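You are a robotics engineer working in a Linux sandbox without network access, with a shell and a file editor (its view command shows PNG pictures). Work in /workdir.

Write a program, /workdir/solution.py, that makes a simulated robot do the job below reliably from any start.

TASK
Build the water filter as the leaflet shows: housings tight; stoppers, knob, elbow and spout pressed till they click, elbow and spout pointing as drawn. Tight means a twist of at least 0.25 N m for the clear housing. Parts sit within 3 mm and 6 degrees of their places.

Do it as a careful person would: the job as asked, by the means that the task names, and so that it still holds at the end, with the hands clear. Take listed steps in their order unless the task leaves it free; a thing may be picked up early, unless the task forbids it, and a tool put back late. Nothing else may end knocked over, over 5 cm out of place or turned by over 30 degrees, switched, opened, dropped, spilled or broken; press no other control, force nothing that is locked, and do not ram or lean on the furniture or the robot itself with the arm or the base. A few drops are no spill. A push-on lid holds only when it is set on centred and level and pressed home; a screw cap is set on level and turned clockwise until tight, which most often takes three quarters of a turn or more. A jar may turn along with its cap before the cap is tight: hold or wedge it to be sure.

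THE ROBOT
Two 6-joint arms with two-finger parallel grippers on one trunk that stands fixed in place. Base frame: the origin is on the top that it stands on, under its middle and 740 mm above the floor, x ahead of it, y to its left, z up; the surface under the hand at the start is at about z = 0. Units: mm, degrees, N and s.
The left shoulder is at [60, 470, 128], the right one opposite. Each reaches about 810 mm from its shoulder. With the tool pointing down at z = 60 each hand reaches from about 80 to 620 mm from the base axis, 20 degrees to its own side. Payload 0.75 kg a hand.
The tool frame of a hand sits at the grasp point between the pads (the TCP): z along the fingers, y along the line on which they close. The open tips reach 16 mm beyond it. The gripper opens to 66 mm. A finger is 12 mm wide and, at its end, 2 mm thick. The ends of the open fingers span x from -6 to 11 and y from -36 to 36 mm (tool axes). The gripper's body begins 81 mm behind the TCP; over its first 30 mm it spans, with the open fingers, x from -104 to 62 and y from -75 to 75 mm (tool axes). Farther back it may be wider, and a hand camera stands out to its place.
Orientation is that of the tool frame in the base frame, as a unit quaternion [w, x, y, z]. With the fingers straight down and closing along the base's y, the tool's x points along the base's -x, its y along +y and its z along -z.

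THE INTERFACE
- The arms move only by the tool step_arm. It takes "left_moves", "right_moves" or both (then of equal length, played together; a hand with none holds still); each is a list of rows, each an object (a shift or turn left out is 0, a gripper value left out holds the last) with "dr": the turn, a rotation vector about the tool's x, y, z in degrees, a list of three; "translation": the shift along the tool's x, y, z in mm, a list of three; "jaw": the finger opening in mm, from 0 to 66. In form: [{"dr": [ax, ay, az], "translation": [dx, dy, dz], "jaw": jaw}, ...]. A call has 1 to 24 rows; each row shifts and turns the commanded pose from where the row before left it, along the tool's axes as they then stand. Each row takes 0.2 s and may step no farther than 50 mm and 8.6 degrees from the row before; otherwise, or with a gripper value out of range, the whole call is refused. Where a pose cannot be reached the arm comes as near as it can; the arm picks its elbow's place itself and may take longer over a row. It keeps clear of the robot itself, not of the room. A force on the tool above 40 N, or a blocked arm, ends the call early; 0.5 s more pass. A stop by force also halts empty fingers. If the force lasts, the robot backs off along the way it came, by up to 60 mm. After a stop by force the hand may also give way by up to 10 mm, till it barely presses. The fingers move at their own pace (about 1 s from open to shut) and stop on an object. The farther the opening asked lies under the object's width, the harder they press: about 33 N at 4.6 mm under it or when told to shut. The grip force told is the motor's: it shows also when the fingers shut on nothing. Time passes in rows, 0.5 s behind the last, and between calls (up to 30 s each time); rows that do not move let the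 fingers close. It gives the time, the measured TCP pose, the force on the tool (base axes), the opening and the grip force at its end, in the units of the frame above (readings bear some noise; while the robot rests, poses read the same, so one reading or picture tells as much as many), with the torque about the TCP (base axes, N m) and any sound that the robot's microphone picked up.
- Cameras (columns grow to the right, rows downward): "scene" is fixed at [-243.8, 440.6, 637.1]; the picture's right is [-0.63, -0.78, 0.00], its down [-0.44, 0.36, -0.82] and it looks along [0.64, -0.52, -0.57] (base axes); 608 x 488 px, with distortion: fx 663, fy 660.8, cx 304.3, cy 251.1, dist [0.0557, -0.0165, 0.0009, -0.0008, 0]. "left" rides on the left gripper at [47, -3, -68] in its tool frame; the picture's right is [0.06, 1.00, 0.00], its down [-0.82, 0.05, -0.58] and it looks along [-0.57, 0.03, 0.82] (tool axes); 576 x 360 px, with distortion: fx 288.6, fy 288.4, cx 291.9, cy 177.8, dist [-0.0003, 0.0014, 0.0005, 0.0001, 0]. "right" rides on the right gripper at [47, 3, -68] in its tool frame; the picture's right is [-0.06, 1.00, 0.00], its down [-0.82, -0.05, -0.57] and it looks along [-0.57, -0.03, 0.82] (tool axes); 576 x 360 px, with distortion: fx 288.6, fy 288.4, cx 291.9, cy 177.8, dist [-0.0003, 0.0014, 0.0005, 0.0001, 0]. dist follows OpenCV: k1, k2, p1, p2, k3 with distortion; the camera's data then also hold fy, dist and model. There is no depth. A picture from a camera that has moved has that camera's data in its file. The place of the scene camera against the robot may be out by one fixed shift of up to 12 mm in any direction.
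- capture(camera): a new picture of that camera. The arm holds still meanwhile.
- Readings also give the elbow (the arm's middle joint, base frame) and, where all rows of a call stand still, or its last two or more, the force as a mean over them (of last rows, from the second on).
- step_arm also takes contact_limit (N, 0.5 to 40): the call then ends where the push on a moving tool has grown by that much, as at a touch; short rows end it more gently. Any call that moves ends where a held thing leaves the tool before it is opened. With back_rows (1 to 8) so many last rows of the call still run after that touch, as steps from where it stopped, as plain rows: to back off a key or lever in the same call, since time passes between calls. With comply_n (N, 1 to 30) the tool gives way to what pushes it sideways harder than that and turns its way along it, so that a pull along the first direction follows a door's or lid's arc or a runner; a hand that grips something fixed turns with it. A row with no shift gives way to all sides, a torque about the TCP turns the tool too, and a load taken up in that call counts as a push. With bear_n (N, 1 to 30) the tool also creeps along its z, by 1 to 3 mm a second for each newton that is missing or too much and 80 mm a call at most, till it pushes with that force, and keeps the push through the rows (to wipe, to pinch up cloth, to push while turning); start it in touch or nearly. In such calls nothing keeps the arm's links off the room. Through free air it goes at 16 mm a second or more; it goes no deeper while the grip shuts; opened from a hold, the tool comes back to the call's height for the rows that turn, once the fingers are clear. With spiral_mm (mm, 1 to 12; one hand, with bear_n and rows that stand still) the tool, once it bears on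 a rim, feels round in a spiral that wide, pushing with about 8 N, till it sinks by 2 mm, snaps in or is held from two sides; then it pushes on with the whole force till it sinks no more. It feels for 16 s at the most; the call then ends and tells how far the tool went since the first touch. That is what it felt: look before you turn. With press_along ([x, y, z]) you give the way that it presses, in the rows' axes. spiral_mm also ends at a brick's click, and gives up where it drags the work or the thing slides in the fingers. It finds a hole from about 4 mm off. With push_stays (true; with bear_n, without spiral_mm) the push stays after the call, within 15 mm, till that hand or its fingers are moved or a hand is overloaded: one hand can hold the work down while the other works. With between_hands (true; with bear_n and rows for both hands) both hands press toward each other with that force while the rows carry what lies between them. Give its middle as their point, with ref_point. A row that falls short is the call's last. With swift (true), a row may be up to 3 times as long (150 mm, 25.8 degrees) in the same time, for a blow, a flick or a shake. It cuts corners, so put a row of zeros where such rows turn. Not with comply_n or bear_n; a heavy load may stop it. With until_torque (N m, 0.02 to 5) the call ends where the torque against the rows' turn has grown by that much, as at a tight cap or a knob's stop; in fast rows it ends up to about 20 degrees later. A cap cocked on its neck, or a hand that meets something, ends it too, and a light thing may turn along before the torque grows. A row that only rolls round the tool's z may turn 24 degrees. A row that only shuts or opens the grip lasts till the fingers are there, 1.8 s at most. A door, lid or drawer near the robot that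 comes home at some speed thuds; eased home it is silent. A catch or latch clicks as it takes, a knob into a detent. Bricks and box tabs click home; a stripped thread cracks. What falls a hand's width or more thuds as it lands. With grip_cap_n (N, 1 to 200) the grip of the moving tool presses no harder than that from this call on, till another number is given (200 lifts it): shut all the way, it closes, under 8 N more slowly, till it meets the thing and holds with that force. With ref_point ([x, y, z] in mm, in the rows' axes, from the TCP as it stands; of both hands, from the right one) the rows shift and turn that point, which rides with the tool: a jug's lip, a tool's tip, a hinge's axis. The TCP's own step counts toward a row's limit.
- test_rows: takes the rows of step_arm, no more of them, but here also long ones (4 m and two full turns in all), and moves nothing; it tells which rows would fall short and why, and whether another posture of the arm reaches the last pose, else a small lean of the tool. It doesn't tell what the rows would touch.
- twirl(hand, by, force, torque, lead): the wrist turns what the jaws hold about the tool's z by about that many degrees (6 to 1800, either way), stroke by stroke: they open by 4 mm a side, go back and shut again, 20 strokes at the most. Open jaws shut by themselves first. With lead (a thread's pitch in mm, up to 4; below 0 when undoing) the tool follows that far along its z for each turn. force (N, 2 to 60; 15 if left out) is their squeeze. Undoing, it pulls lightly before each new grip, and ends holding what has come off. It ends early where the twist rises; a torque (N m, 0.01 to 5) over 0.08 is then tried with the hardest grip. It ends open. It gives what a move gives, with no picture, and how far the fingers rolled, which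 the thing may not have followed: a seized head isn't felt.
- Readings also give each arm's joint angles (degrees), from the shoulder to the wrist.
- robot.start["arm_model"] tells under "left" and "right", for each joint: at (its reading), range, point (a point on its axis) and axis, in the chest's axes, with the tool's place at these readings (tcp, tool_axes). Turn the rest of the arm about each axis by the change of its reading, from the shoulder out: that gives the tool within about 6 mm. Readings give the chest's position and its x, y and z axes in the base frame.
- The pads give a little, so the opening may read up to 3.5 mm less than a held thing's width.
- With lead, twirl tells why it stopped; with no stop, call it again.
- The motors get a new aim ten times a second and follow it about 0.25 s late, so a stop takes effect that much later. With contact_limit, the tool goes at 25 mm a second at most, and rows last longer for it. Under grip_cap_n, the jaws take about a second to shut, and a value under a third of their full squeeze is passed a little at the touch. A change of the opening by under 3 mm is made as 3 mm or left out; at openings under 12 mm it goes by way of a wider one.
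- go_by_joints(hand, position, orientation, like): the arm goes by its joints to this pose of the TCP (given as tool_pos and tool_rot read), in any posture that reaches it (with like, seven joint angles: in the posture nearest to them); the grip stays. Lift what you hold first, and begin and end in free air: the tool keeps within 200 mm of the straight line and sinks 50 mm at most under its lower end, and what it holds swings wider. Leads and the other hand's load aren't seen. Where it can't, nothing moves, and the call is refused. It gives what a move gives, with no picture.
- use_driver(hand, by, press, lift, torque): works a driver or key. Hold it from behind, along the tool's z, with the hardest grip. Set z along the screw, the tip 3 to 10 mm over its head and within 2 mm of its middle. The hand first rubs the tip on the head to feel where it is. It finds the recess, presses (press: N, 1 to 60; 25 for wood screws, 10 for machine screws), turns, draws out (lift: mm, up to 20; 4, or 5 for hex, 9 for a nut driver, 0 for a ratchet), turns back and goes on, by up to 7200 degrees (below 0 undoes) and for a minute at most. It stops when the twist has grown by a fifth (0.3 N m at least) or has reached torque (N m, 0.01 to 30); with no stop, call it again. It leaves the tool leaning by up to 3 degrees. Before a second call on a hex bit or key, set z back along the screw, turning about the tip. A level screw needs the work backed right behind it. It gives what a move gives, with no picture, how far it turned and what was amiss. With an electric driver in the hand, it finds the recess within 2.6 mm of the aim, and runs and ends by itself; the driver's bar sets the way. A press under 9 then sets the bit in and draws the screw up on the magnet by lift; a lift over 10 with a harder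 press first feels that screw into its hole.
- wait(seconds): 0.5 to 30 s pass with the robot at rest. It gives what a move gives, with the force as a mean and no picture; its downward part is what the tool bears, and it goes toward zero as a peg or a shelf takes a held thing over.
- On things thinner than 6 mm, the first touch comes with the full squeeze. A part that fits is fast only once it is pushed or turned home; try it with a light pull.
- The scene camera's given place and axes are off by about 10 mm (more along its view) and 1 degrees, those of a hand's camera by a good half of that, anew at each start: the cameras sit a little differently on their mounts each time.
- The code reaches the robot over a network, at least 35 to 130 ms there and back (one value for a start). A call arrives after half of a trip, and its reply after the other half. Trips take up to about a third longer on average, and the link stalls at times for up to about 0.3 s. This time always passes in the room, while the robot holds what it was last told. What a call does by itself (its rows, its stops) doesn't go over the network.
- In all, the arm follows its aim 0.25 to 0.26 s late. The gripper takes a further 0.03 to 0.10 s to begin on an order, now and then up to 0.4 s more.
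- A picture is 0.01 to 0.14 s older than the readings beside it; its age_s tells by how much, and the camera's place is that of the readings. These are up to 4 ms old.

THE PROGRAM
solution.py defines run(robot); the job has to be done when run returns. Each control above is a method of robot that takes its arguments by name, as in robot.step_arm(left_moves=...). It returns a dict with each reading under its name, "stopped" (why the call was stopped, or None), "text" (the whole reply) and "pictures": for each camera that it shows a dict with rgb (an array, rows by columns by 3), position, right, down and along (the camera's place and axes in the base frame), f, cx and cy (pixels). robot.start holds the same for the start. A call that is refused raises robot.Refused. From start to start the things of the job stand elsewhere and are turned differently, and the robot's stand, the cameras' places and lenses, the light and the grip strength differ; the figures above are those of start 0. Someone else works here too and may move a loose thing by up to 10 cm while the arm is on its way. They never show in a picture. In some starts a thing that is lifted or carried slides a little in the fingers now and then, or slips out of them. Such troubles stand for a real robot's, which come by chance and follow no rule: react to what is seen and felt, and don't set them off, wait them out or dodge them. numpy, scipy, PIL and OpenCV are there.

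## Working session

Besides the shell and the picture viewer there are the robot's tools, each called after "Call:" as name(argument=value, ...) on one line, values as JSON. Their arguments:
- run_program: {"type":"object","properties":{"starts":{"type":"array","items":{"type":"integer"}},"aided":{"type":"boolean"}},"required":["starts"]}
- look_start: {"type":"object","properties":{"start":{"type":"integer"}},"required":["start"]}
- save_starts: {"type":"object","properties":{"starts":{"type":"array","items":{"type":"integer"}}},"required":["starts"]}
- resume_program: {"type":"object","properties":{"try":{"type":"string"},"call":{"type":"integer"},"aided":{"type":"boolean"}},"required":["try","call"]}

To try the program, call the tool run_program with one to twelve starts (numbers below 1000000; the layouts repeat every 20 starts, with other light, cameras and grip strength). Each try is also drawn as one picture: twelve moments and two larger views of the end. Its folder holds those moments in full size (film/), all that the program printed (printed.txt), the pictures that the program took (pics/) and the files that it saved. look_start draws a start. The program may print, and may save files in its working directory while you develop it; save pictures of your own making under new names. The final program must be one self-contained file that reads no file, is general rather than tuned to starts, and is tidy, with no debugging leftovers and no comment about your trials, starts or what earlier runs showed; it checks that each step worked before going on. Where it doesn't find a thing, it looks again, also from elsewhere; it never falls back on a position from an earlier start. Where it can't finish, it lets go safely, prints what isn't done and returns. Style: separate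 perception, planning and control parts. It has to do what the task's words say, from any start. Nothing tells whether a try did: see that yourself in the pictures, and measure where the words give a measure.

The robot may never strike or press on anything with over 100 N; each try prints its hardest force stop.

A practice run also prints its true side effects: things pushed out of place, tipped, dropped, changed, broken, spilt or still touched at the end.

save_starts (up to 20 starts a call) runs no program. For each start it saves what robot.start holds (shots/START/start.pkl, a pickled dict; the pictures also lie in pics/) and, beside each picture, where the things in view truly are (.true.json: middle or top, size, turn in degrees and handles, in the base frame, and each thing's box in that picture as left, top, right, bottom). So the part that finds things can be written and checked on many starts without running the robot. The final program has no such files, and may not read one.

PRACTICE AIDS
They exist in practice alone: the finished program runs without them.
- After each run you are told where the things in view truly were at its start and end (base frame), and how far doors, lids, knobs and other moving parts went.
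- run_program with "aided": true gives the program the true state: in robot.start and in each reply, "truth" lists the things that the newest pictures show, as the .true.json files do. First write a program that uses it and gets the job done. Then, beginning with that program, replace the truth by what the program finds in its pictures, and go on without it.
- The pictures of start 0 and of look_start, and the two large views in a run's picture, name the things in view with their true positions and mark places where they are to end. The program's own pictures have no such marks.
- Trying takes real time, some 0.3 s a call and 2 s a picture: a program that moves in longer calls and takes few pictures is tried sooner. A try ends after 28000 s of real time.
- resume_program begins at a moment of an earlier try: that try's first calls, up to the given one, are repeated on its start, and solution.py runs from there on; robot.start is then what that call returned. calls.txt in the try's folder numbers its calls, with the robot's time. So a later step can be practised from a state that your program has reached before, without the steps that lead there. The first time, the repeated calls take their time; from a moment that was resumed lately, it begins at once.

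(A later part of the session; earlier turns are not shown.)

```bash
cd /workdir && cat dev/rec.py dev/stub.py dev/exp_late.py
```

```text
# ---- dev recorder ----
import pickle as _pickle, time as _time, traceback as _tb, sys as _sys, json as _json
np.set_printoptions(precision=1, suppress=True, linewidth=220)
_LOG = open('log.txt', 'w'); _VIEWS = open('views.pkl', 'wb'); _N = dict(calls=0, views=0, t=0, truth=None)
def log(*a):
    print(f"[{_N['calls']}]", *[round(float(x), 2) if isinstance(x, (float, np.floating)) else x for x in a], file=_LOG); _LOG.flush()
class Rec:
    def __init__(s, robot): s._r = robot; s.start = robot.start; s.Refused = robot.Refused; s.truth = robot.start.get('truth')
    def __getattr__(s, name):
        def call(**kw):
            r = getattr(s._r, name)(**kw); _N['calls'] += 1; s.truth = _N['truth'] = r.get('truth'); _N['t'] = r.get('time', _N['t'])
            if name == 'capture':
                s.pic = list(r['pictures'].values())[0]
                if 'heard' in r.get('text', ''): log('CAPTURE', r['text'][:300])
            else:
                extra = [l for l in r['text'].split('\n') if l and not l.startswith(('left_', 'right_', 'chest', 'time', 'left joints allow', 'right joints allow', 'truth'))]
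                if extra or r['stopped']: log('<<', ' | '.join(extra)[:170])
            return r
        return call
def _wrap(owner, name, after=None, before=None):
    f = owner[name] if isinstance(owner, dict) else getattr(owner, name)
    def g(*a, **k):
        if before: before(*a, **k)
        r = f(*a, **k)
        if after: after(r, *a, **k)
        return r
    if isinstance(owner, dict): owner[name] = g
    else: setattr(owner, name, staticmethod(g) if isinstance(owner.__dict__[name], staticmethod) else g)
def _looked(v, self):
    v.number = _N['views']; _N['views'] += 1; pic = dict(self.robot.pic); pic['rgb'] = cv2.imencode('.png', np.asarray(pic['rgb']))[1]; W = _N['job'].world
    _pickle.dump(dict(n=v.number, call=_N['calls'], tag=_sys._getframe(2).f_code.co_name, side=self.side, pic=pic, joints=v.joints, jaw=v.jaw, errors=self.model.errors.copy(), mount0=self.model.nominal_mount, truth=self.robot.truth,
                      load=self.held and (self.held.kind.name, self.in_hand), world=[(t.kind.name, t.pose.copy()) for t in W.things if t is not self.held and t.kind.rests]), _VIEWS); _VIEWS.flush()
_wrap(Arm, 'look', _looked)
_TN = {'white cartridge': 'sediment', 'black cartridge': 'carbon', 'orange cartridge': 'ceramic'}
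def tstr(t):
    c = sorted([u for u in _N['truth'] or [] if _TN.get(t.kind.name, t.kind.name) in u['name']], key=lambda u: length(u['centre'] - t.middle))
    return f"TRUE {np.array(c[0]['centre'])} y{c[0]['yaw']} t{c[0]['tilt']}" if c else ''
def pstr(t): return f"{t.kind.name} {t.middle} y{wrap(heading(t.pose[:3, 0]) + 180):.0f} t{angle_between(t.pose[:3, 2], UP):.0f}"
def _fit(tag, kind, f, pose): log(' ', tag, f"v{_N['views'] - 1} q{quality(kind, f):.2f} n{f.count}", f.pose[:3, 3] - pose[:3, 3], turn_of(f.pose @ inverse(pose)))
_G = globals()
_wrap(_G, 'track', lambda f, fitter, kind, pose, reach=1: reach == 1 and _fit('track', kind, f, pose))
_wrap(_G, 'track_socket', lambda f, fitter, pose, seat: log('  socket', f'{f.score:.2f} n{f.count}', (f.pose @ inverse(pose) @ seat - seat)[:3, 3], turn_of(f.pose @ inverse(pose))))
_wrap(_G, 'track_in_hand', lambda f, v: _fit('inhand', v.load[0].kind, f, v.tool @ v.load[1]))
_wrap(Finder, 'find', lambda r, s, c, rad, *a, **k: log('  find', f"v{_N['views'] - 1} r{rad}", s.kind.name, [f"{s.merit(f):.2f} {pstr(Thing(s.kind, f.pose))[len(s.kind.name):]}" for f in r]))
_wrap(Handler, 'take', None, lambda s, m: log('MOVE', pstr(m.thing), m.side, f'w{m.hold.pinch.width} lean{m.hold.lean} cost{m.cost:.1f} ->', m.end[:3, 3], f'd{m.source.depth},{m.place.depth}', f"{_N['t']:.0f}s"))
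_wrap(Handler, '_grip', lambda arm, s, m: log('  grip jaw', arm.jaw, arm.reply[arm.side + '_gripper_force'], 'off', to_vector(inverse(m.hold.tool) @ arm.hold.tool)[:3], tstr(m.thing)))
_wrap(Handler, '_lower', lambda r, s, arm, T, p: log('  lower', 'ok' if r else 'BLOCKED', (arm.tool @ arm.in_hand - T)[:3, 3], 'f', arm.force))
_wrap(Arm, 'bear', lambda r, arm, pose, F, point=(0, 0, 0): F[2] < -5 and log('  bear', -F[2], apply(arm.tool, point), 'f', arm.force))
_wrap(Handler, '_look_back', lambda r, s, arm, t: log('  put', pstr(t), 'sure' if t.sure else 'UNSURE', tstr(t)))
_wrap(Handler, '_stroke', lambda r, arm, *a: log('  stroke', arm.side, round(r[0]), r[1], 'Mz', arm.moment[2], 'f', arm.force, 'lean', round(angle_between(arm.tool[:3, 2], -UP))))
_wrap(Arm, 'glide', lambda r, arm, *a, **k: _sys._getframe(2).f_code.co_name == '_stroke' and log('    twist', arm.moment[2]))
_wrap(Handler, 'screw', lambda r, *a: log('SCREWED', r))
_wrap(Handler, 'poke', lambda r, *a: log('POKE', r))
_wrap(Handler, 'swivel', lambda r, *a: log('SWIVEL'))
_wrap(Scout, 'examine', lambda r, s, t, *a: log('EXAMINE', r, pstr(t), tstr(t)))
_wrap(Job, '_recover', None, lambda s, e: log('FAILURE', repr(e), [f.name for f in _tb.extract_tb(e.__traceback__) if f.name != 'g'][2:]))
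def _snapshot(job, *a):
    arms = [dict({k: getattr(a, k) for k in ('command', 'goal', 'sag', 'leaning', 'joints', 'jaw')}, E=a.model.errors, M=a.model.nominal_mount) for a in job.rig.arms.values()]
    _pickle.dump((_N['calls'], [(t.kind.name, t.pose, t.mounted, t.sure) for t in job.world.things], arms, [[(k.name, p) for k, p in s] for s in job.open_steps]), _SNAPS); _SNAPS.flush()
_SNAPS = open('snaps.pkl', 'wb'); _wrap(Job, '_advance', None, _snapshot)
_wrap(Job, '__init__', lambda r, s, robot: _N.update(job=s))
def restore(robot, folder, call):
    f = open(f'/workdir/runs/{folder}/snaps.pkl', 'rb'); K = {k.name: k for k in list(_G.values()) if isinstance(k, Kind)}
    while (d := _pickle.load(f))[0] < call: pass
    assert d[0] == call, d[0]
    robot.start = _pickle.load(open('/workdir/shots/0/start.pkl', 'rb')); job = Job(robot); W = job.world; W.things = []; _N['calls'] = call
    for n, p, m, s in [e for e in d[1] if e[0] in K]: t = W.add(K[n], p); t.mounted, t.sure = m, s
    for a, s in zip(job.rig.arms.values(), d[2]): a.model.nominal_mount = s.pop('M'); a.model.set_errors(s.pop('E')); a.__dict__.update(s)
    job.open_steps = [[(K[n], p) for n, p in s] for s in d[3]]; return job
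_run = run
def run(robot):
    robot = Rec(robot); t = _time.process_time()
    try:
        if not RESUME: return _run(robot)
        job = restore(robot, *RESUME); EXPERIMENT(job); job.stand_clear()
    except GiveUp as e: log('GIVEUP', e)
    except Exception: log(_tb.format_exc()); print('dev: exception')
    finally: log('END', f"{_N['t']:.0f}s cpu {_time.process_time() - t:.0f}s views {_N['views']}")
RESUME = None; EXPERIMENT = Job.build
import glob as _glob, os as _os
_os.environ['OPENBLAS_NUM_THREADS'] = '1'
for _f in sorted(_glob.glob('/workdir/src/*.py')) + ['/workdir/dev/rec.py', '/workdir/dev/exp.py']:
    exec(compile(open(_f).read(), _f, 'exec'))
_build = Job.build
def _late(job):
    for kind, seat in job.open_steps[3]: job.world.add(kind, job.world.base.pose @ seat @ shift(z=-9)).mounted = True
    del job.open_steps[:4]
    _build(job)
Job.build = _late
Runs of one call are PARALLEL (3 starts same time as 1). Run 029/030: spout slips in tube grip at 20N -> low grip on collar works. Late steps OK on 0,1,3,8.
```

```bash
cd /workdir && for s in 2 9 17; do echo "=== $s"; awk '/MOVE housing/{f=1} f' runs/031_start$s/log.txt | grep -v "find v\|track v\|bear" | cut -c1-150 | head -48; done
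```

```text
=== 2
[353] MOVE housing [ 499.  -483.3   72. ] y-180 t0 right w48.5 lean0 cost6.4 -> [283.6 -72.5  46. ] d0.0,104.0 575s
[365]   grip jaw 49.9 29.7 off [0.8 0.  1.1] TRUE [ 496. -484.   72.] y-90.0 t0
[371]   inhand v59 q1.08 n1038 [0.8 0.8 1.1] [ 0.3 -0.1  0. ]
[371]   socket 0.90 n145 [ 0.8 -0.9 -0.2] [ 0.  -0.   0.1]
[389]   lower ok [ 0.7 -0.3 -0.2] f [-2.7 -6.1  5.9]
[393]   put housing [284.2 -74.2 113.1] y18 t0 sure TRUE [282. -75. 114.] y167.0 t0
[396]   socket 0.76 n188 [ 0.2  0.7 -0.4] [0.1 0.  0. ]
[404]   stroke right 330 False Mz 0.05 f [ 8.  13.2  3.3] lean 0
[412]   stroke right 330 False Mz 0.01 f [ 6.5 12.4  2.1] lean 0
[424]   stroke right 330 False Mz 0.02 f [ 7.9 12.5 -0.2] lean 0
[432] << stopped in row 5 (right hand): the torque grew by the amount asked; the commanded pose is now the measured one
[433]     twist 0.01
[434]     twist 0.34
[435]     twist 0.59
[436] << stopped in row 10 (right hand): the held thing left the tool; the commanded pose is now the measured one
[437]     twist 0.07
[438]     twist 0.05
[439]     twist 0.11
[441]   stroke right 330 False Mz 0.2 f [10.8  1.3  0.6] lean 1
[448] FAILURE Lost('the housing is not where it was') ['_make_fast', '_tighten', 'screw']
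[465] EXAMINE True housing [368.  -80.9 104.6] y180 t1 TRUE [365. -81. 105.] y-41.0 t0
[465] MOVE housing [ 498.9 -399.2   72.1] y180 t0 right w48.5 lean0 cost6.4 -> [284.5 -72.7  46. ] d0.0,104.0 806s
[474]   grip jaw 49.8 29.7 off [-0.6 -0.6  1.3] TRUE [ 496. -399.   72.] y-90.0 t0
[480]   inhand v69 q1.05 n1029 [-0.3  1.1  0.8] [ 0.3 -0.   0. ]
[480]   socket 0.01 n139 [ 0. -0.  0.] [-0.  0.  0.]
[480] FAILURE Lost('the base is not where it was') ['put', '_aim', '_find_seat']
[499] EXAMINE True base [291.5 -14.9  33.5] y-21 t0 TRUE [289. -15.  33.] y159.0 t0
[502]   inhand v76 q0.99 n1035 [-1.3 -0.6 -1.6] [-0.5  0.7 -0. ]
[508]   lower ok [ 0.2 -0.4 -0.3] f [ 1.3  0.6 10.9]
[512]   put housing [ 300.5 -170.6   66.8] y-90 t0 sure TRUE [ 297. -173.   68.] y-58.0 t0
[512] MOVE housing [368.  -80.9 104.6] y180 t1 right w48.5 lean-10 cost6.8 -> [367.9 -81.4  46. ] d116.0,128.0 907s
[519]   grip jaw 50.2 29.6 off [-0.6 -0.2  2. ] TRUE [365. -81. 105.] y-41.0 t0
[520] << stops so far: 1, the hardest at 40 N | stopped in row 20 (right hand): the force on the tool passed its limit at 40 N (the readings are from 
[520] FAILURE Stopped('the right arm stopped: stopped in row 20 (right hand): the force on the tool passed its limit at 40 N (the readings are from af
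[521] << stops so far: 2, the hardest at 40 N | stopped in row 3 (right hand): the force on the tool passed its limit at 40 N (the readings are from a
[522] << stops so far: 3, the hardest at 40 N | stopped in row 4 (right hand): the force on the tool passed its limit at 40 N (the readings are from a
[523] << stops so far: 4, the hardest at 40 N | stopped in row 3 (right hand): the force on the tool passed its limit at 40 N (the readings are from a
[524] << stops so far: 5, the hardest at 40 N | stopped in row 3 (right hand): the force on the tool passed its limit at 40 N (the readings are from a
[525] << stops so far: 6, the hardest at 40 N | stopped in row 3 (right hand): the force on the tool passed its limit at 40 N (the readings are from a
[526] << stops so far: 7, the hardest at 40 N | stopped in row 5 (right hand): the force on the tool passed its limit at 40 N (the readings are from a
[526] END 941s cpu 177s views 79
=== 9
[361] MOVE housing [ 488.  -527.9   72. ] y-180 t0 right w48.5 lean10 cost6.5 -> [ 426.8 -160.4   46. ] d0.0,104.0 592s
[372]   grip jaw 49.9 33.1 off [ 0.  -0.2  1.3] TRUE [ 487. -527.   72.] y-88.0 t0
[377]   inhand v55 q0.94 n967 [ 0.3 -0.7  0.6] [-0.3 -0.1  0. ]
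[377]   socket 0.77 n91 [ 0.1 -0.5 -0.1] [-0.  0. -0.]
[399]   lower ok [0.4 0.2 0.9] f [ 7.7  6.4 11.7]
[403]   put housing [ 426.8 -160.8  113.7] y-142 t1 sure TRUE [ 426. -161.  114.] y-170.0 t0
[406]   socket 0.76 n336 [-0.3 -0.3  0.1] [-0.   0.   0.1]
[416]   stroke right 340 False Mz 0.07 f [ 4.6  3.  -2.3] lean 0
[427]   stroke right 340 False Mz 0.08 f [2.  1.7 6.3] lean 0
[436]   stroke right 340 False Mz 0.05 f [ 8.1  7.  -0.8] lean 0
[441] << stopped in row 12 (right hand): the torque grew by the amount asked; the commanded pose is now the measured one
[442]     twist 0.04
[443]     twist 0.13
[444]     twist 0.19
[445] << stopped in row 4 (right hand): the torque grew by the amount asked; the commanded pose is now the measured one
[446]     twist 0.02
[447]     twist 0.33
[448]     twist 0.57
[450]     twist 0.67
[451]     twist 0.93
[452]     twist 0.94
[452]   stroke right 183 True Mz 0.94 f [ 0.2 -0.6  0. ] lean 0
[454] SCREWED 1202.66
[454] MOVE housing [ 483.5 -359.5   72.1] y180 t0 right w48.5 lean0 cost6.3 -> [ 339.5 -198.9   46. ] d0.0,104.0 766s
[464]   grip jaw 49.9 32.9 off [0.7 0.2 0.5] TRUE [ 482. -359.   72.] y-88.0 t0
[468]   inhand v59 q1.06 n1012 [0.5 0.7 1.3] [ 0.1 -0.3  0. ]
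[468]   socket 0.77 n105 [-0.5 -1.4 -0.3] [ 0.  -0.  -0.4]
[489]   lower ok [0.7 0.5 0.6] f [ 3.3  3.4 11.9]
[493]   put housing [ 338.8 -199.8  112.9] y98 t0 sure TRUE [ 339. -199.  114.] y-66.0 t0
[497]   socket 0.78 n147 [0.  1.  0.5] [0.  0.  0.1]
[505]   stroke right 330 False Mz 0.07 f [9.7 8.9 2. ] lean 0
[513]   stroke right 330 False Mz 0.02 f [5.5 5.1 0.2] lean 0
[521]   stroke right 330 False Mz 0.06 f [ 6.5  6.5 -0.3] lean 0
[527] << stopped in row 5 (right hand): the torque grew by the amount asked; the commanded pose is now the measured one
[528]     twist 0.14
[529]     twist 0.14
[530]     twist 0.17
[531] << stopped in row 4 (right hand): the torque grew by the amount asked; the commanded pose is now the measured one
[532]     twist 0.0
[533]     twist 0.31
[534]     twist 0.52
[536]     twist 0.63
[537]     twist 0.72
[538]     twist 0.68
[538]   stroke right 212 True Mz 0.68 f [3.1 1.5 0. ] lean 0
[540] SCREWED 1202.07
[540] MOVE housing [ 486.  -443.5   72. ] y180 t0 right w48.5 lean0 cost6.3 -> [ 251.5 -236.5   46. ] d0.0,104.0 922s
[552]   grip jaw 50.2 33.1 off [0.1 0.1 0.1] TRUE [ 485. -443.   72.] y-88.0 t0
=== 17
[316] MOVE housing [ 445.7 -434.7   71.9] y180 t0 right w48.5 lean10 cost6.7 -> [174.1  23.5  46. ] d0.0,104.0 489s
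[326]   grip jaw 50.0 28.7 off [0.2 0.3 0.2] TRUE [ 446. -434.   72.] y-90.0 t0
[330]   inhand v51 q1.04 n1009 [-1.2  1.6 -0.3] [0.5 0.5 0. ]
[330]   socket 0.79 n114 [ 1.1 -0.6  0.2] [-0.  -0.1  0.1]
[351]   lower ok [-0.5  0.2  0. ] f [ 1.9 13.2 13.9]
[355]   put housing [174.9  22.6 113.7] y-105 t0 sure TRUE [177.  23. 114.] y-137.0 t0
[358]   socket 0.89 n146 [-0.1  0.4 -0.2] [ 0.  -0.  -0.1]
[366]   stroke right 250 False Mz 0.05 f [ 4.7 17.9  3.8] lean 0
[374]   stroke right 250 False Mz 0.03 f [ 3.9 15.   1.4] lean 0
[382]   stroke right 250 False Mz 0.02 f [ 2.9 11.4 -0.1] lean 1
[389]   stroke right 250 False Mz 0.03 f [ 3.8 18.9  2.7] lean 0
[397] << stopped in row 3 (right hand): the torque grew by the amount asked; the commanded pose is now the measured one
[398]     twist 0.02
[399]     twist 0.31
[400]     twist 0.63
[402]     twist 0.64
[403]     twist 0.19
[404]     twist 0.33
[405] << stopped in row 12 (right hand): the held thing left the tool; the commanded pose is now the measured one
[406]     twist 0.14
[407]     twist 0.08
[408]     twist 0.12
[408]   stroke right 251 False Mz 0.12 f [-1.7 -6.4  6.4] lean 0
[417] FAILURE Lost('the housing is not where it was') ['_make_fast', '_tighten', 'screw']
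[433] EXAMINE True housing [114.6  -6.5 105.3] y180 t0 TRUE [116.  -6. 105.] y-133.0 t0
[433] MOVE housing [ 444.9 -266.5   72. ] y180 t0 right w48.5 lean-10 cost6.7 -> [175.2  23.4  46. ] d0.0,104.0 732s
[442]   grip jaw 50.0 28.6 off [-0.3  0.5  1.1] TRUE [ 445. -266.   72.] y-90.0 t0
[447]   inhand v61 q1.09 n952 [0.1 0.8 0.5] [0.7 0.  0. ]
[447]   socket 0.44 n109 [  2.9 -12.9   0. ] [-0.   0.   7.9]
[447] FAILURE Lost('the base is not where it was') ['put', '_aim', '_find_seat']
[461] EXAMINE True base [214.4 -23.1  33.5] y-170 t0 TRUE [216. -23.  33.] y10.0 t0
[464]   inhand v68 q1.04 n961 [-0.1 -1.3  0.1] [-0.6  0.  -0. ]
[474]   lower ok [1.8 2.7 0. ] f [-0.3 -0.6  8. ]
[478]   put housing [ 225. -155.   68.] y-120 t0 UNSURE TRUE [ 228. -152.   68.] y75.0 t0
[486] EXAMINE True housing [ 227.1 -151.4   68.1] y-120 t0 TRUE [ 228. -152.   68.] y75.0 t0
[486] MOVE housing [114.6  -6.5 105.3] y180 t0 right w48.5 lean-20 cost7.1 -> [114.8  -4.7  46. ] d112.0,104.0 831s
[495]   grip jaw 50.3 28.7 off [0.  0.4 1.9] TRUE [116.  -6. 105.] y-133.0 t0
[498]   inhand v74 q0.84 n953 [-36.   19.9   1.9] [12.9 21.7 -0.5]
[498]   socket 0.14 n126 [ 0.1 -0.3 -0. ] [-0. -0. -0.]
[498] FAILURE Lost('the base is not where it was') ['put', '_aim', '_find_seat']
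[499] << stops so far: 1, the hardest at 40 N | stopped in row 3 (right hand): the force on the tool passed its limit at 40 N (the readings are from a
[500] << stops so far: 2, the hardest at 40 N | stopped in row 3 (right hand): the force on the tool passed its limit at 40 N (the readings are from a
[501] << stops so far: 3, the hardest at 40 N | stopped in row 4 (right hand): the force on the tool passed its limit at 40 N (the readings are from a
[502] << stops so far: 4, the hardest at 40 N | stopped in row 4 (right hand): the force on the tool passed its limit at 40 N (the readings are from a
[503] << stops so far: 4, the hardest at 40 N
[504] << stops so far: 4, the hardest at 40 N | stopped in row 2 (right hand): the held thing left the tool; the commanded pose is now the measured on
[505] << stops so far: 4, the hardest at 40 N
[506] << stops so far: 4, the hardest at 40 N
```

```bash
cd /workdir && for s in 9 18; do echo "=== $s"; awk '/MOVE housing/{f++} f>=('$s'==9?3:1)' runs/031_start$s/log.txt | grep -v "find v\|track v\|bear\|twist" | cut -c1-200 | head -42; done; grep -n "out of reach" runs/031_start5/log.txt | head -3; grep -B6 -m1 "out of reach" runs/031_start5/log.txt | cut -c1-200
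```

```text
=== 9
[540] MOVE housing [ 486.  -443.5   72. ] y180 t0 right w48.5 lean0 cost6.3 -> [ 251.5 -236.5   46. ] d0.0,104.0 922s
[552]   grip jaw 50.2 33.1 off [0.1 0.1 0.1] TRUE [ 485. -443.   72.] y-88.0 t0
[556]   inhand v63 q1.04 n1011 [-0.6  0.5  0.5] [ 0.   0.3 -0. ]
[556]   socket 0.80 n67 [-0.3 -0.8 -0. ] [-0.  -0.  -0.1]
[578]   lower ok [0.6 0.4 0.5] f [ 1.1  2.5 12.4]
[582]   put housing [ 251.4 -237.4  113.1] y98 t0 sure TRUE [ 251. -237.  114.] y-35.0 t0
[586]   socket 0.76 n124 [ 0.2  0.4 -0.1] [-0. -0. -0.]
[595]   stroke right 340 False Mz 0.05 f [ 4.1  5.2 -0.6] lean 0
[604]   stroke right 340 False Mz 0.01 f [-0.6  0.8 10.2] lean 0
[613]   stroke right 340 False Mz 0.1 f [3.7 4.4 1.9] lean 0
[618] << stopped in row 12 (right hand): the torque grew by the amount asked; the commanded pose is now the measured one
[623] << stopped in row 4 (right hand): the held thing left the tool; the commanded pose is now the measured one
[628]   stroke right 340 False Mz 0.18 f [10.2 -1.7  3.4] lean 1
[637] FAILURE Lost('the housing is not where it was') ['_make_fast', '_tighten', 'screw']
[655] EXAMINE True housing [ 193.3 -186.3  105.7] y-180 t0 TRUE [ 193. -186.  105.] y-88.0 t0
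[655] MOVE housing [ 193.3 -186.3  105.7] y-180 t0 right w48.5 lean0 cost6.3 -> [ 251.4 -236.9   46. ] d16.0,104.0 1156s
[664]   grip jaw 49.6 33.0 off [0.3 0.  0.7] TRUE [ 193. -186.  105.] y-88.0 t0
[667] << stops so far: 1, the hardest at 40 N | stopped in row 17 (right hand): the force on the tool passed its limit at 40 N (the readings are from after the stop); the commande
[667] FAILURE Stopped('the right arm stopped: stopped in row 17 (right hand): the force on the tool passed its limit at 40 N (the readings are from after the stop); the commanded pose is now the measu
[668] << stops so far: 1, the hardest at 40 N
[669]   inhand v73 q1.04 n1021 [-2.  -2.2 -2.8] [-1.   1.6  0. ]
[670] << stops so far: 1, the hardest at 40 N
[671] << stops so far: 1, the hardest at 40 N
[672] << stops so far: 1, the hardest at 40 N
[673] << stops so far: 2, the hardest at 40 N | stopped in row 1 (right hand): the force on the tool passed its limit at 40 N (the readings are from after the stop); the commanded
[674] << stops so far: 2, the hardest at 40 N
[675] << stops so far: 2, the hardest at 40 N
[676]   inhand v74 q0.94 n1074 [-1.5 -3.  14.8] [-2.   2.5  0. ]
[677] << stops so far: 2, the hardest at 40 N
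[678] << stops so far: 3, the hardest at 40 N | stopped in row 2 (right hand): the force on the tool passed its limit at 40 N (the readings are from after the stop); the commanded
[679] << stops so far: 3, the hardest at 40 N
[680]   inhand v75 q0.86 n1085 [-1.9 -4.3  2.5] [-3.4  1.5  0.2]
[681] << stops so far: 3, the hardest at 40 N
[682] << stops so far: 3, the hardest at 40 N
[683] << stops so far: 3, the hardest at 40 N
[684] << stops so far: 3, the hardest at 40 N
[685] << stops so far: 3, the hardest at 40 N
[686] << stops so far: 3, the hardest at 40 N
[687] << stops so far: 4, the hardest at 43 N | stopped in row 2 (right hand): the force on the tool passed its limit at 43 N (the readings are from after the stop); the commanded
[688] << stops so far: 4, the hardest at 43 N
[689]   inhand v76 q0.55 n1088 [3.2 2.8 0.4] [ 1.2 -1.2 -0.1]
[690] << stops so far: 4, the hardest at 43 N
=== 18
[470] MOVE housing [ 451.  -533.3   72. ] y180 t0 right w48.5 lean20 cost7.0 -> [384.5 -36.2  46. ] d0.0,104.0 779s
[478]   grip jaw 50.4 33.1 off [-0.5  0.8  0.5] TRUE [ 447. -533.   72.] y-90.0 t1
[483]   inhand v77 q0.84 n843 [-1.4 -0.4  1.5] [ 0.2  0.4 -0. ]
[483]   socket 0.00 n0 [0. 0. 0.] [0. 0. 0.]
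[505]   lower ok [-0.3 -2.6  1.3] f [ 4.1  5.6 13.8]
[509]   put housing [383.6 -37.6 113.4] y-123 t1 sure TRUE [380. -38. 114.] y-168.0 t0
[512]   socket 0.82 n174 [ 0.2 -0.9 -0.4] [ 0.  -0.   0.1]
[518]   stroke right 150 False Mz 0.11 f [-5.1 -9.   0.9] lean 10
[526]   stroke right 150 False Mz 0.13 f [-11.3 -17.2  -1.4] lean 10
[533]   stroke right 150 False Mz 0.09 f [-10.6 -15.9  -0.1] lean 10
[539]   stroke right 150 False Mz 0.13 f [ -9.9 -17.4   0. ] lean 10
[545]   stroke right 150 False Mz 0.15 f [-10.8 -17.8   0.1] lean 10
[551]   stroke right 150 False Mz 0.14 f [-10.1 -17.9  -2.3] lean 10
[557]   stroke right 150 False Mz 0.13 f [-12.2 -19.2   0. ] lean 10
[562] << stopped in row 7 (right hand): the torque grew by the amount asked; the commanded pose is now the measured one
[565]   stroke right 49 True Mz 0.73 f [11.9 12.7  5.9] lean 10
[567] SCREWED 1099.1
[567] MOVE housing [ 450.9 -449.7   72. ] y180 t0 right w48.5 lean-10 cost6.5 -> [ 405.3 -129.9   46. ] d0.0,104.0 953s
[576]   grip jaw 50.1 32.9 off [ 1.4 -0.7 -1. ] TRUE [ 447. -449.   72.] y-90.0 t0
[581]   inhand v81 q1.08 n901 [0.9 1.1 1.4] [ 0.6 -0.7 -0. ]
[581]   socket 0.76 n155 [-0.4  0.2 -0. ] [ 0.  -0.   0.1]
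[599]   lower ok [ 0.2 -1.1 -0.4] f [ 4.2  3.3 11.8]
[603]   put housing [ 404.9 -130.6  113.2] y73 t0 sure TRUE [ 400. -131.  114.] y-152.0 t0
[607]   socket 0.79 n342 [ 0.6 -0.   0.1] [-0.  -0.  -0.1]
[616]   stroke right 330 False Mz 0.07 f [ 7.1  8.2 -0.5] lean 0
[624]   stroke right 330 False Mz 0.08 f [6.1 7.7 0. ] lean 0
[632]   stroke right 330 False Mz 0.0 f [12.8 13.3  2.8] lean 0
[638] << stopped in row 5 (right hand): the torque grew by the amount asked; the commanded pose is now the measured one
[646] << stopped in row 12 (right hand): the held thing left the tool; the commanded pose is now the measured one
[650]   stroke right 330 False Mz 0.15 f [ 5.7 -0.4  5.7] lean 1
[653] << stops so far: 1 | stopped in row 5 (right hand): the arm was blocked (hand on something outside); the commanded pose is now the measured one
[653] FAILURE Stopped('the right arm stopped: stopped in row 5 (right hand): the arm was blocked (hand on something outside); the commanded pose is now the measured one') ['_make_fast', '_tighten', 's
[654] << stops so far: 1
[655] << stops so far: 1
[656] << stops so far: 1
[658] << stops so far: 1
[660] << stops so far: 1
[661] EXAMINE False housing [ 405.5 -130.6  113.2] y73 t0 TRUE [ 351. -149.  105.] y-77.0 t0
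[661] FAILURE Lost('the housing is not where it was') []
[662] << stops so far: 1
[663] << stops so far: 1
[664] << stops so far: 1
124:[411] << right hand out of reach, approached as far as the arm can: row 1 (row 1: the arm can't take that pose from this posture; short by 0.0 mm and 4.0 degrees)
125:[411] FAILURE Stopped('the right arm stopped: out of reach') ['_make_fast', '_tighten', 'screw', '_release', 'set_jaw', 'send']
[405]     twist 0.14
[406]     twist 0.44
[408]     twist 0.68
[409]     twist 0.63
[410]     twist 0.56
[410]   stroke right 197 True Mz 0.56 f [ 5.9 11.4  1.4] lean 0
[411] << right hand out of reach, approached as far as the arm can: row 1 (row 1: the arm can't take that pose from this posture; short by 0.0 mm and 4.0 degrees)
```

```bash
cd /workdir && sed -n 405,414p runs/031_start5/calls.txt | cut -c1-400; grep -n "out of reach" runs/03[01]*/log.txt runs/02[5-9]*/log.txt | grep "<<" | cut -c1-260; grep -B3 -A2 "left arm" runs/031_start18/log.txt | cut -c1-220 | head -20
```

```text
405 673.5 s step_arm
406 674.4 s step_arm
407 679.1 s step_arm
408 680.1 s step_arm
409 681.0 s step_arm
410 681.8 s step_arm
411 683.7 s step_arm
412 685.9 s step_arm
413 687.0 s step_arm
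414 690.2 s step_arm
runs/030_start3/log.txt:116:[371] << right hand out of reach, approached as far as the arm can: row 18 (row 18: the arm can't take that pose from this posture; short by 21.0 mm and 2.0 degrees)
runs/031_start18/log.txt:405:[902] << left hand out of reach, approached as far as the arm can: row 5 (row 5: the arm would meet the robot's body; short by 18.0 mm and 3.0 degrees) | stops so far: 1
runs/031_start18/log.txt:406:[903] << left hand out of reach, approached as far as the arm can: row 1 (row 1: the arm would meet the robot's body; short by 20.0 mm and 3.0 degrees) | stops so far: 1
runs/031_start18/log.txt:408:[904] << left hand out of reach, approached as far as the arm can: row 1 (row 1: the arm would meet the robot's body; short by 20.0 mm and 3.0 degrees) | stops so far: 1
runs/031_start18/log.txt:410:[905] << left hand out of reach, approached as far as the arm can: row 1 (row 1: the arm would meet the robot's body; short by 19.0 mm and 3.0 degrees) | stops so far: 1
runs/031_start18/log.txt:412:[906] << left hand out of reach, approached as far as the arm can: row 1 (row 1: the arm would meet the robot's body; short by 19.0 mm and 3.0 degrees) | stops so far: 1
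runs/031_start18/log.txt:414:[907] << left hand out of reach, approached as far as the arm can: row 1 (row 1: the arm would meet the robot's body; short by 19.0 mm and 3.0 degrees) | stops so far: 1
runs/031_start18/log.txt:416:[908] << left hand out of reach, approached as far as the arm can: row 1 (row 1: the arm would meet the robot's body; short by 20.0 mm and 3.0 degrees) | stops so far: 1
runs/031_start18/log.txt:418:[909] << left hand out of reach, approached as far as the arm can: row 1 (row 1: the arm would meet the robot's body; short by 20.0 mm and 3.0 degrees) | stops so far: 1
runs/031_start18/log.txt:420:[910] << left hand out of reach, approached as far as the arm can: row 1 (row 1: the arm would meet the robot's body; short by 20.0 mm and 3.0 degrees) | stops so far: 1
runs/031_start18/log.txt:422:[911] << left hand out of reach, approached as far as the arm can: row 1 (row 1: the arm would meet the robot's body; short by 19.0 mm and 3.0 degrees) | stops so far: 1
runs/031_start18/log.txt:424:[912] << left hand out of reach, approached as far as the arm can: row 1 (row 1: the arm would meet the robot's body; short by 19.0 mm and 3.0 degrees) | stops so far: 1
runs/031_start18/log.txt:426:[913] << left hand out of reach, approached as far as the arm can: row 1 (row 1: the arm would meet the robot's body; short by 20.0 mm and 3.0 degrees) | stops so far: 1
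runs/031_start18/log.txt:428:[914] << left hand out of reach, approached as far as the arm can: row 1 (row 1: the arm would meet the robot's body; short by 20.0 mm and 3.0 degrees) | stops so far: 1
runs/031_start18/log.txt:430:[915] << left hand out of reach, approached as far as the arm can: row 1 (row 1: the arm would meet the robot's body; short by 19.0 mm and 3.0 degrees) | stops so far: 1
runs/031_start18/log.txt:432:[916] << left hand out of reach, approached as far as the arm can: row 1 (row 1: the arm would meet the robot's body; short by 20.0 mm and 3.0 degrees) | stops so far: 1
runs/031_start18/log.txt:434:[917] << left hand out of reach, approached as far as the arm can: row 1 (row 1: the arm would meet the robot's body; short by 20.0 mm and 3.0 degrees) | stops so far: 1
runs/031_start18/log.txt:436:[918] << left hand out of reach, approached as far as the arm can: row 1 (row 1: the arm would meet the robot's body; short by 20.0 mm and 3.0 degrees) | stops so far: 1
runs/031_start18/log.txt:438:[919] << left hand out of reach, approached as far as the arm can: row 1 (row 1: the arm would meet the robot's body; short by 19.0 mm and 3.0 degrees) | stops so far: 1
runs/031_start18/log.txt:440:[920] << left hand out of reach, approached as far as the arm can: row 1 (row 1: the arm would meet the robot's body; short by 20.0 mm and 3.0 degrees) | stops so far: 1
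runs/031_start18/log.txt:442:[921] << left hand out of reach, approached as far as the arm can: row 1 (row 1: the arm would meet the robot's body; short by 19.0 mm and 3.0 degrees) | stops so far: 1
runs/031_start18/log.txt:444:[922] << left hand out of reach, approached as far as the arm can: row 1 (row 1: the arm would meet the robot's body; short by 20.0 mm and 3.0 degrees) | stops so far: 1
runs/031_start18/log.txt:446:[923] << left hand out of reach, approached as far as the arm can: row 1 (row 1: the arm would meet the robot's body; short by 20.0 mm and 3.0 degrees) | stops so far: 1
runs/031_start5/log.txt:124:[411] << right hand out of reach, approached as far as the arm can: row 1 (row 1: the arm can't take that pose from this posture; short by 0.0 mm and 4.0 degrees)
[901]   find v186 r200.0 housing ['0.63  [ 13.8 452.4  21.9] y-81 t89']
[902] << left hand out of reach, approached as far as the arm can: row 5 (row 5: the arm would meet the robot's body; short by 18.0 mm and 3.0 degrees) | stops so far: 1
[903] << left hand out of reach, approached as far as the arm can: row 1 (row 1: the arm would meet the robot's body; short by 20.0 mm and 3.0 degrees) | stops so far: 1
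[903] FAILURE Stopped('the left arm stopped: out of reach') ['examine', 'views_of', 'look_at', 'travel', 'follow', 'drive', 'send']
[904] << left hand out of reach, approached as far as the arm can: row 1 (row 1: the arm would meet the robot's body; short by 20.0 mm and 3.0 degrees) | stops so far: 1
[904] FAILURE Stopped('the left arm stopped: out of reach') ['examine', 'views_of', 'look_at', 'travel', 'follow', 'drive', 'send']
[905] << left hand out of reach, approached as far as the arm can: row 1 (row 1: the arm would meet the robot's body; short by 19.0 mm and 3.0 degrees) | stops so far: 1
[905] FAILURE Stopped('the left arm stopped: out of reach') ['examine', 'views_of', 'look_at', 'travel', 'follow', 'drive', 'send']
[906] << left hand out of reach, approached as far as the arm can: row 1 (row 1: the arm would meet the robot's body; short by 19.0 mm and 3.0 degrees) | stops so far: 1
[906] FAILURE Stopped('the left arm stopped: out of reach') ['examine', 'views_of', 'look_at', 'travel', 'follow', 'drive', 'send']
[907] << left hand out of reach, approached as far as the arm can: row 1 (row 1: the arm would meet the robot's body; short by 19.0 mm and 3.0 degrees) | stops so far: 1
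[907] FAILURE Stopped('the left arm stopped: out of reach') ['examine', 'views_of', 'look_at', 'travel', 'follow', 'drive', 'send']
[908] << left hand out of reach, approached as far as the arm can: row 1 (row 1: the arm would meet the robot's body; short by 20.0 mm and 3.0 degrees) | stops so far: 1
[908] FAILURE Stopped('the left arm stopped: out of reach') ['examine', 'views_of', 'look_at', 'travel', 'follow', 'drive', 'send']
[909] << left hand out of reach, approached as far as the arm can: row 1 (row 1: the arm would meet the robot's body; short by 20.0 mm and 3.0 degrees) | stops so far: 1
[909] FAILURE Stopped('the left arm stopped: out of reach') ['examine', 'views_of', 'look_at', 'travel', 'follow', 'drive', 'send']
[910] << left hand out of reach, approached as far as the arm can: row 1 (row 1: the arm would meet the robot's body; short by 20.0 mm and 3.0 degrees) | stops so far: 1
[910] FAILURE Stopped('the left arm stopped: out of reach') ['examine', 'views_of', 'look_at', 'travel', 'follow', 'drive', 'send']
[911] << left hand out of reach, approached as far as the arm can: row 1 (row 1: the arm would meet the robot's body; short by 19.0 mm and 3.0 degrees) | stops so far: 1
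[911] FAILURE Stopped('the left arm stopped: out of reach') ['examine', 'views_of', 'look_at', 'travel', 'follow', 'drive', 'send']
```

```bash
cd /workdir && for s in 2 5 9 13 17 18; do echo "=== $s"; awk '/MOVE housing/{exit} 1' runs/031_start$s/log.txt | grep  "FAILURE\|BLOCKED\|UNSURE\|EXAMINE False\|POKE\|stopped" | cut -c1-170; done
```

```text
=== 2
[240] EXAMINE False stopper [320.7  95.2   8.9] y-180 t0 TRUE [269.  79.  12.] y3.0 t90
[240] FAILURE Lost('the stopper is not where it was') []
[307]   lower BLOCKED [-0.6  1.7  6.2] f [  6.5 -11.   12.9]
=== 5
=== 9
[133]   lower BLOCKED [ 0.5 -0.3 39.6] f [-1.3  6.   1.3]
[303]   put stopper [ 426.8 -161.   140.5] y68 t0 UNSURE TRUE [ 427. -161.  141.] y11.0 t0
=== 13
=== 17
=== 18
[156] << stopped in row 10 (right hand): the held thing left the tool; the commanded pose is now the measured one
[156] FAILURE Lost('the ring is not where it was') ['put', 'travel', 'follow', 'drive', 'send']
[288] << stopped in row 5 (right hand): the held thing left the tool; the commanded pose is now the measured one
[288] FAILURE Lost('the orange cartridge is not where it was') ['put', 'travel', 'follow', 'drive', 'send']
```

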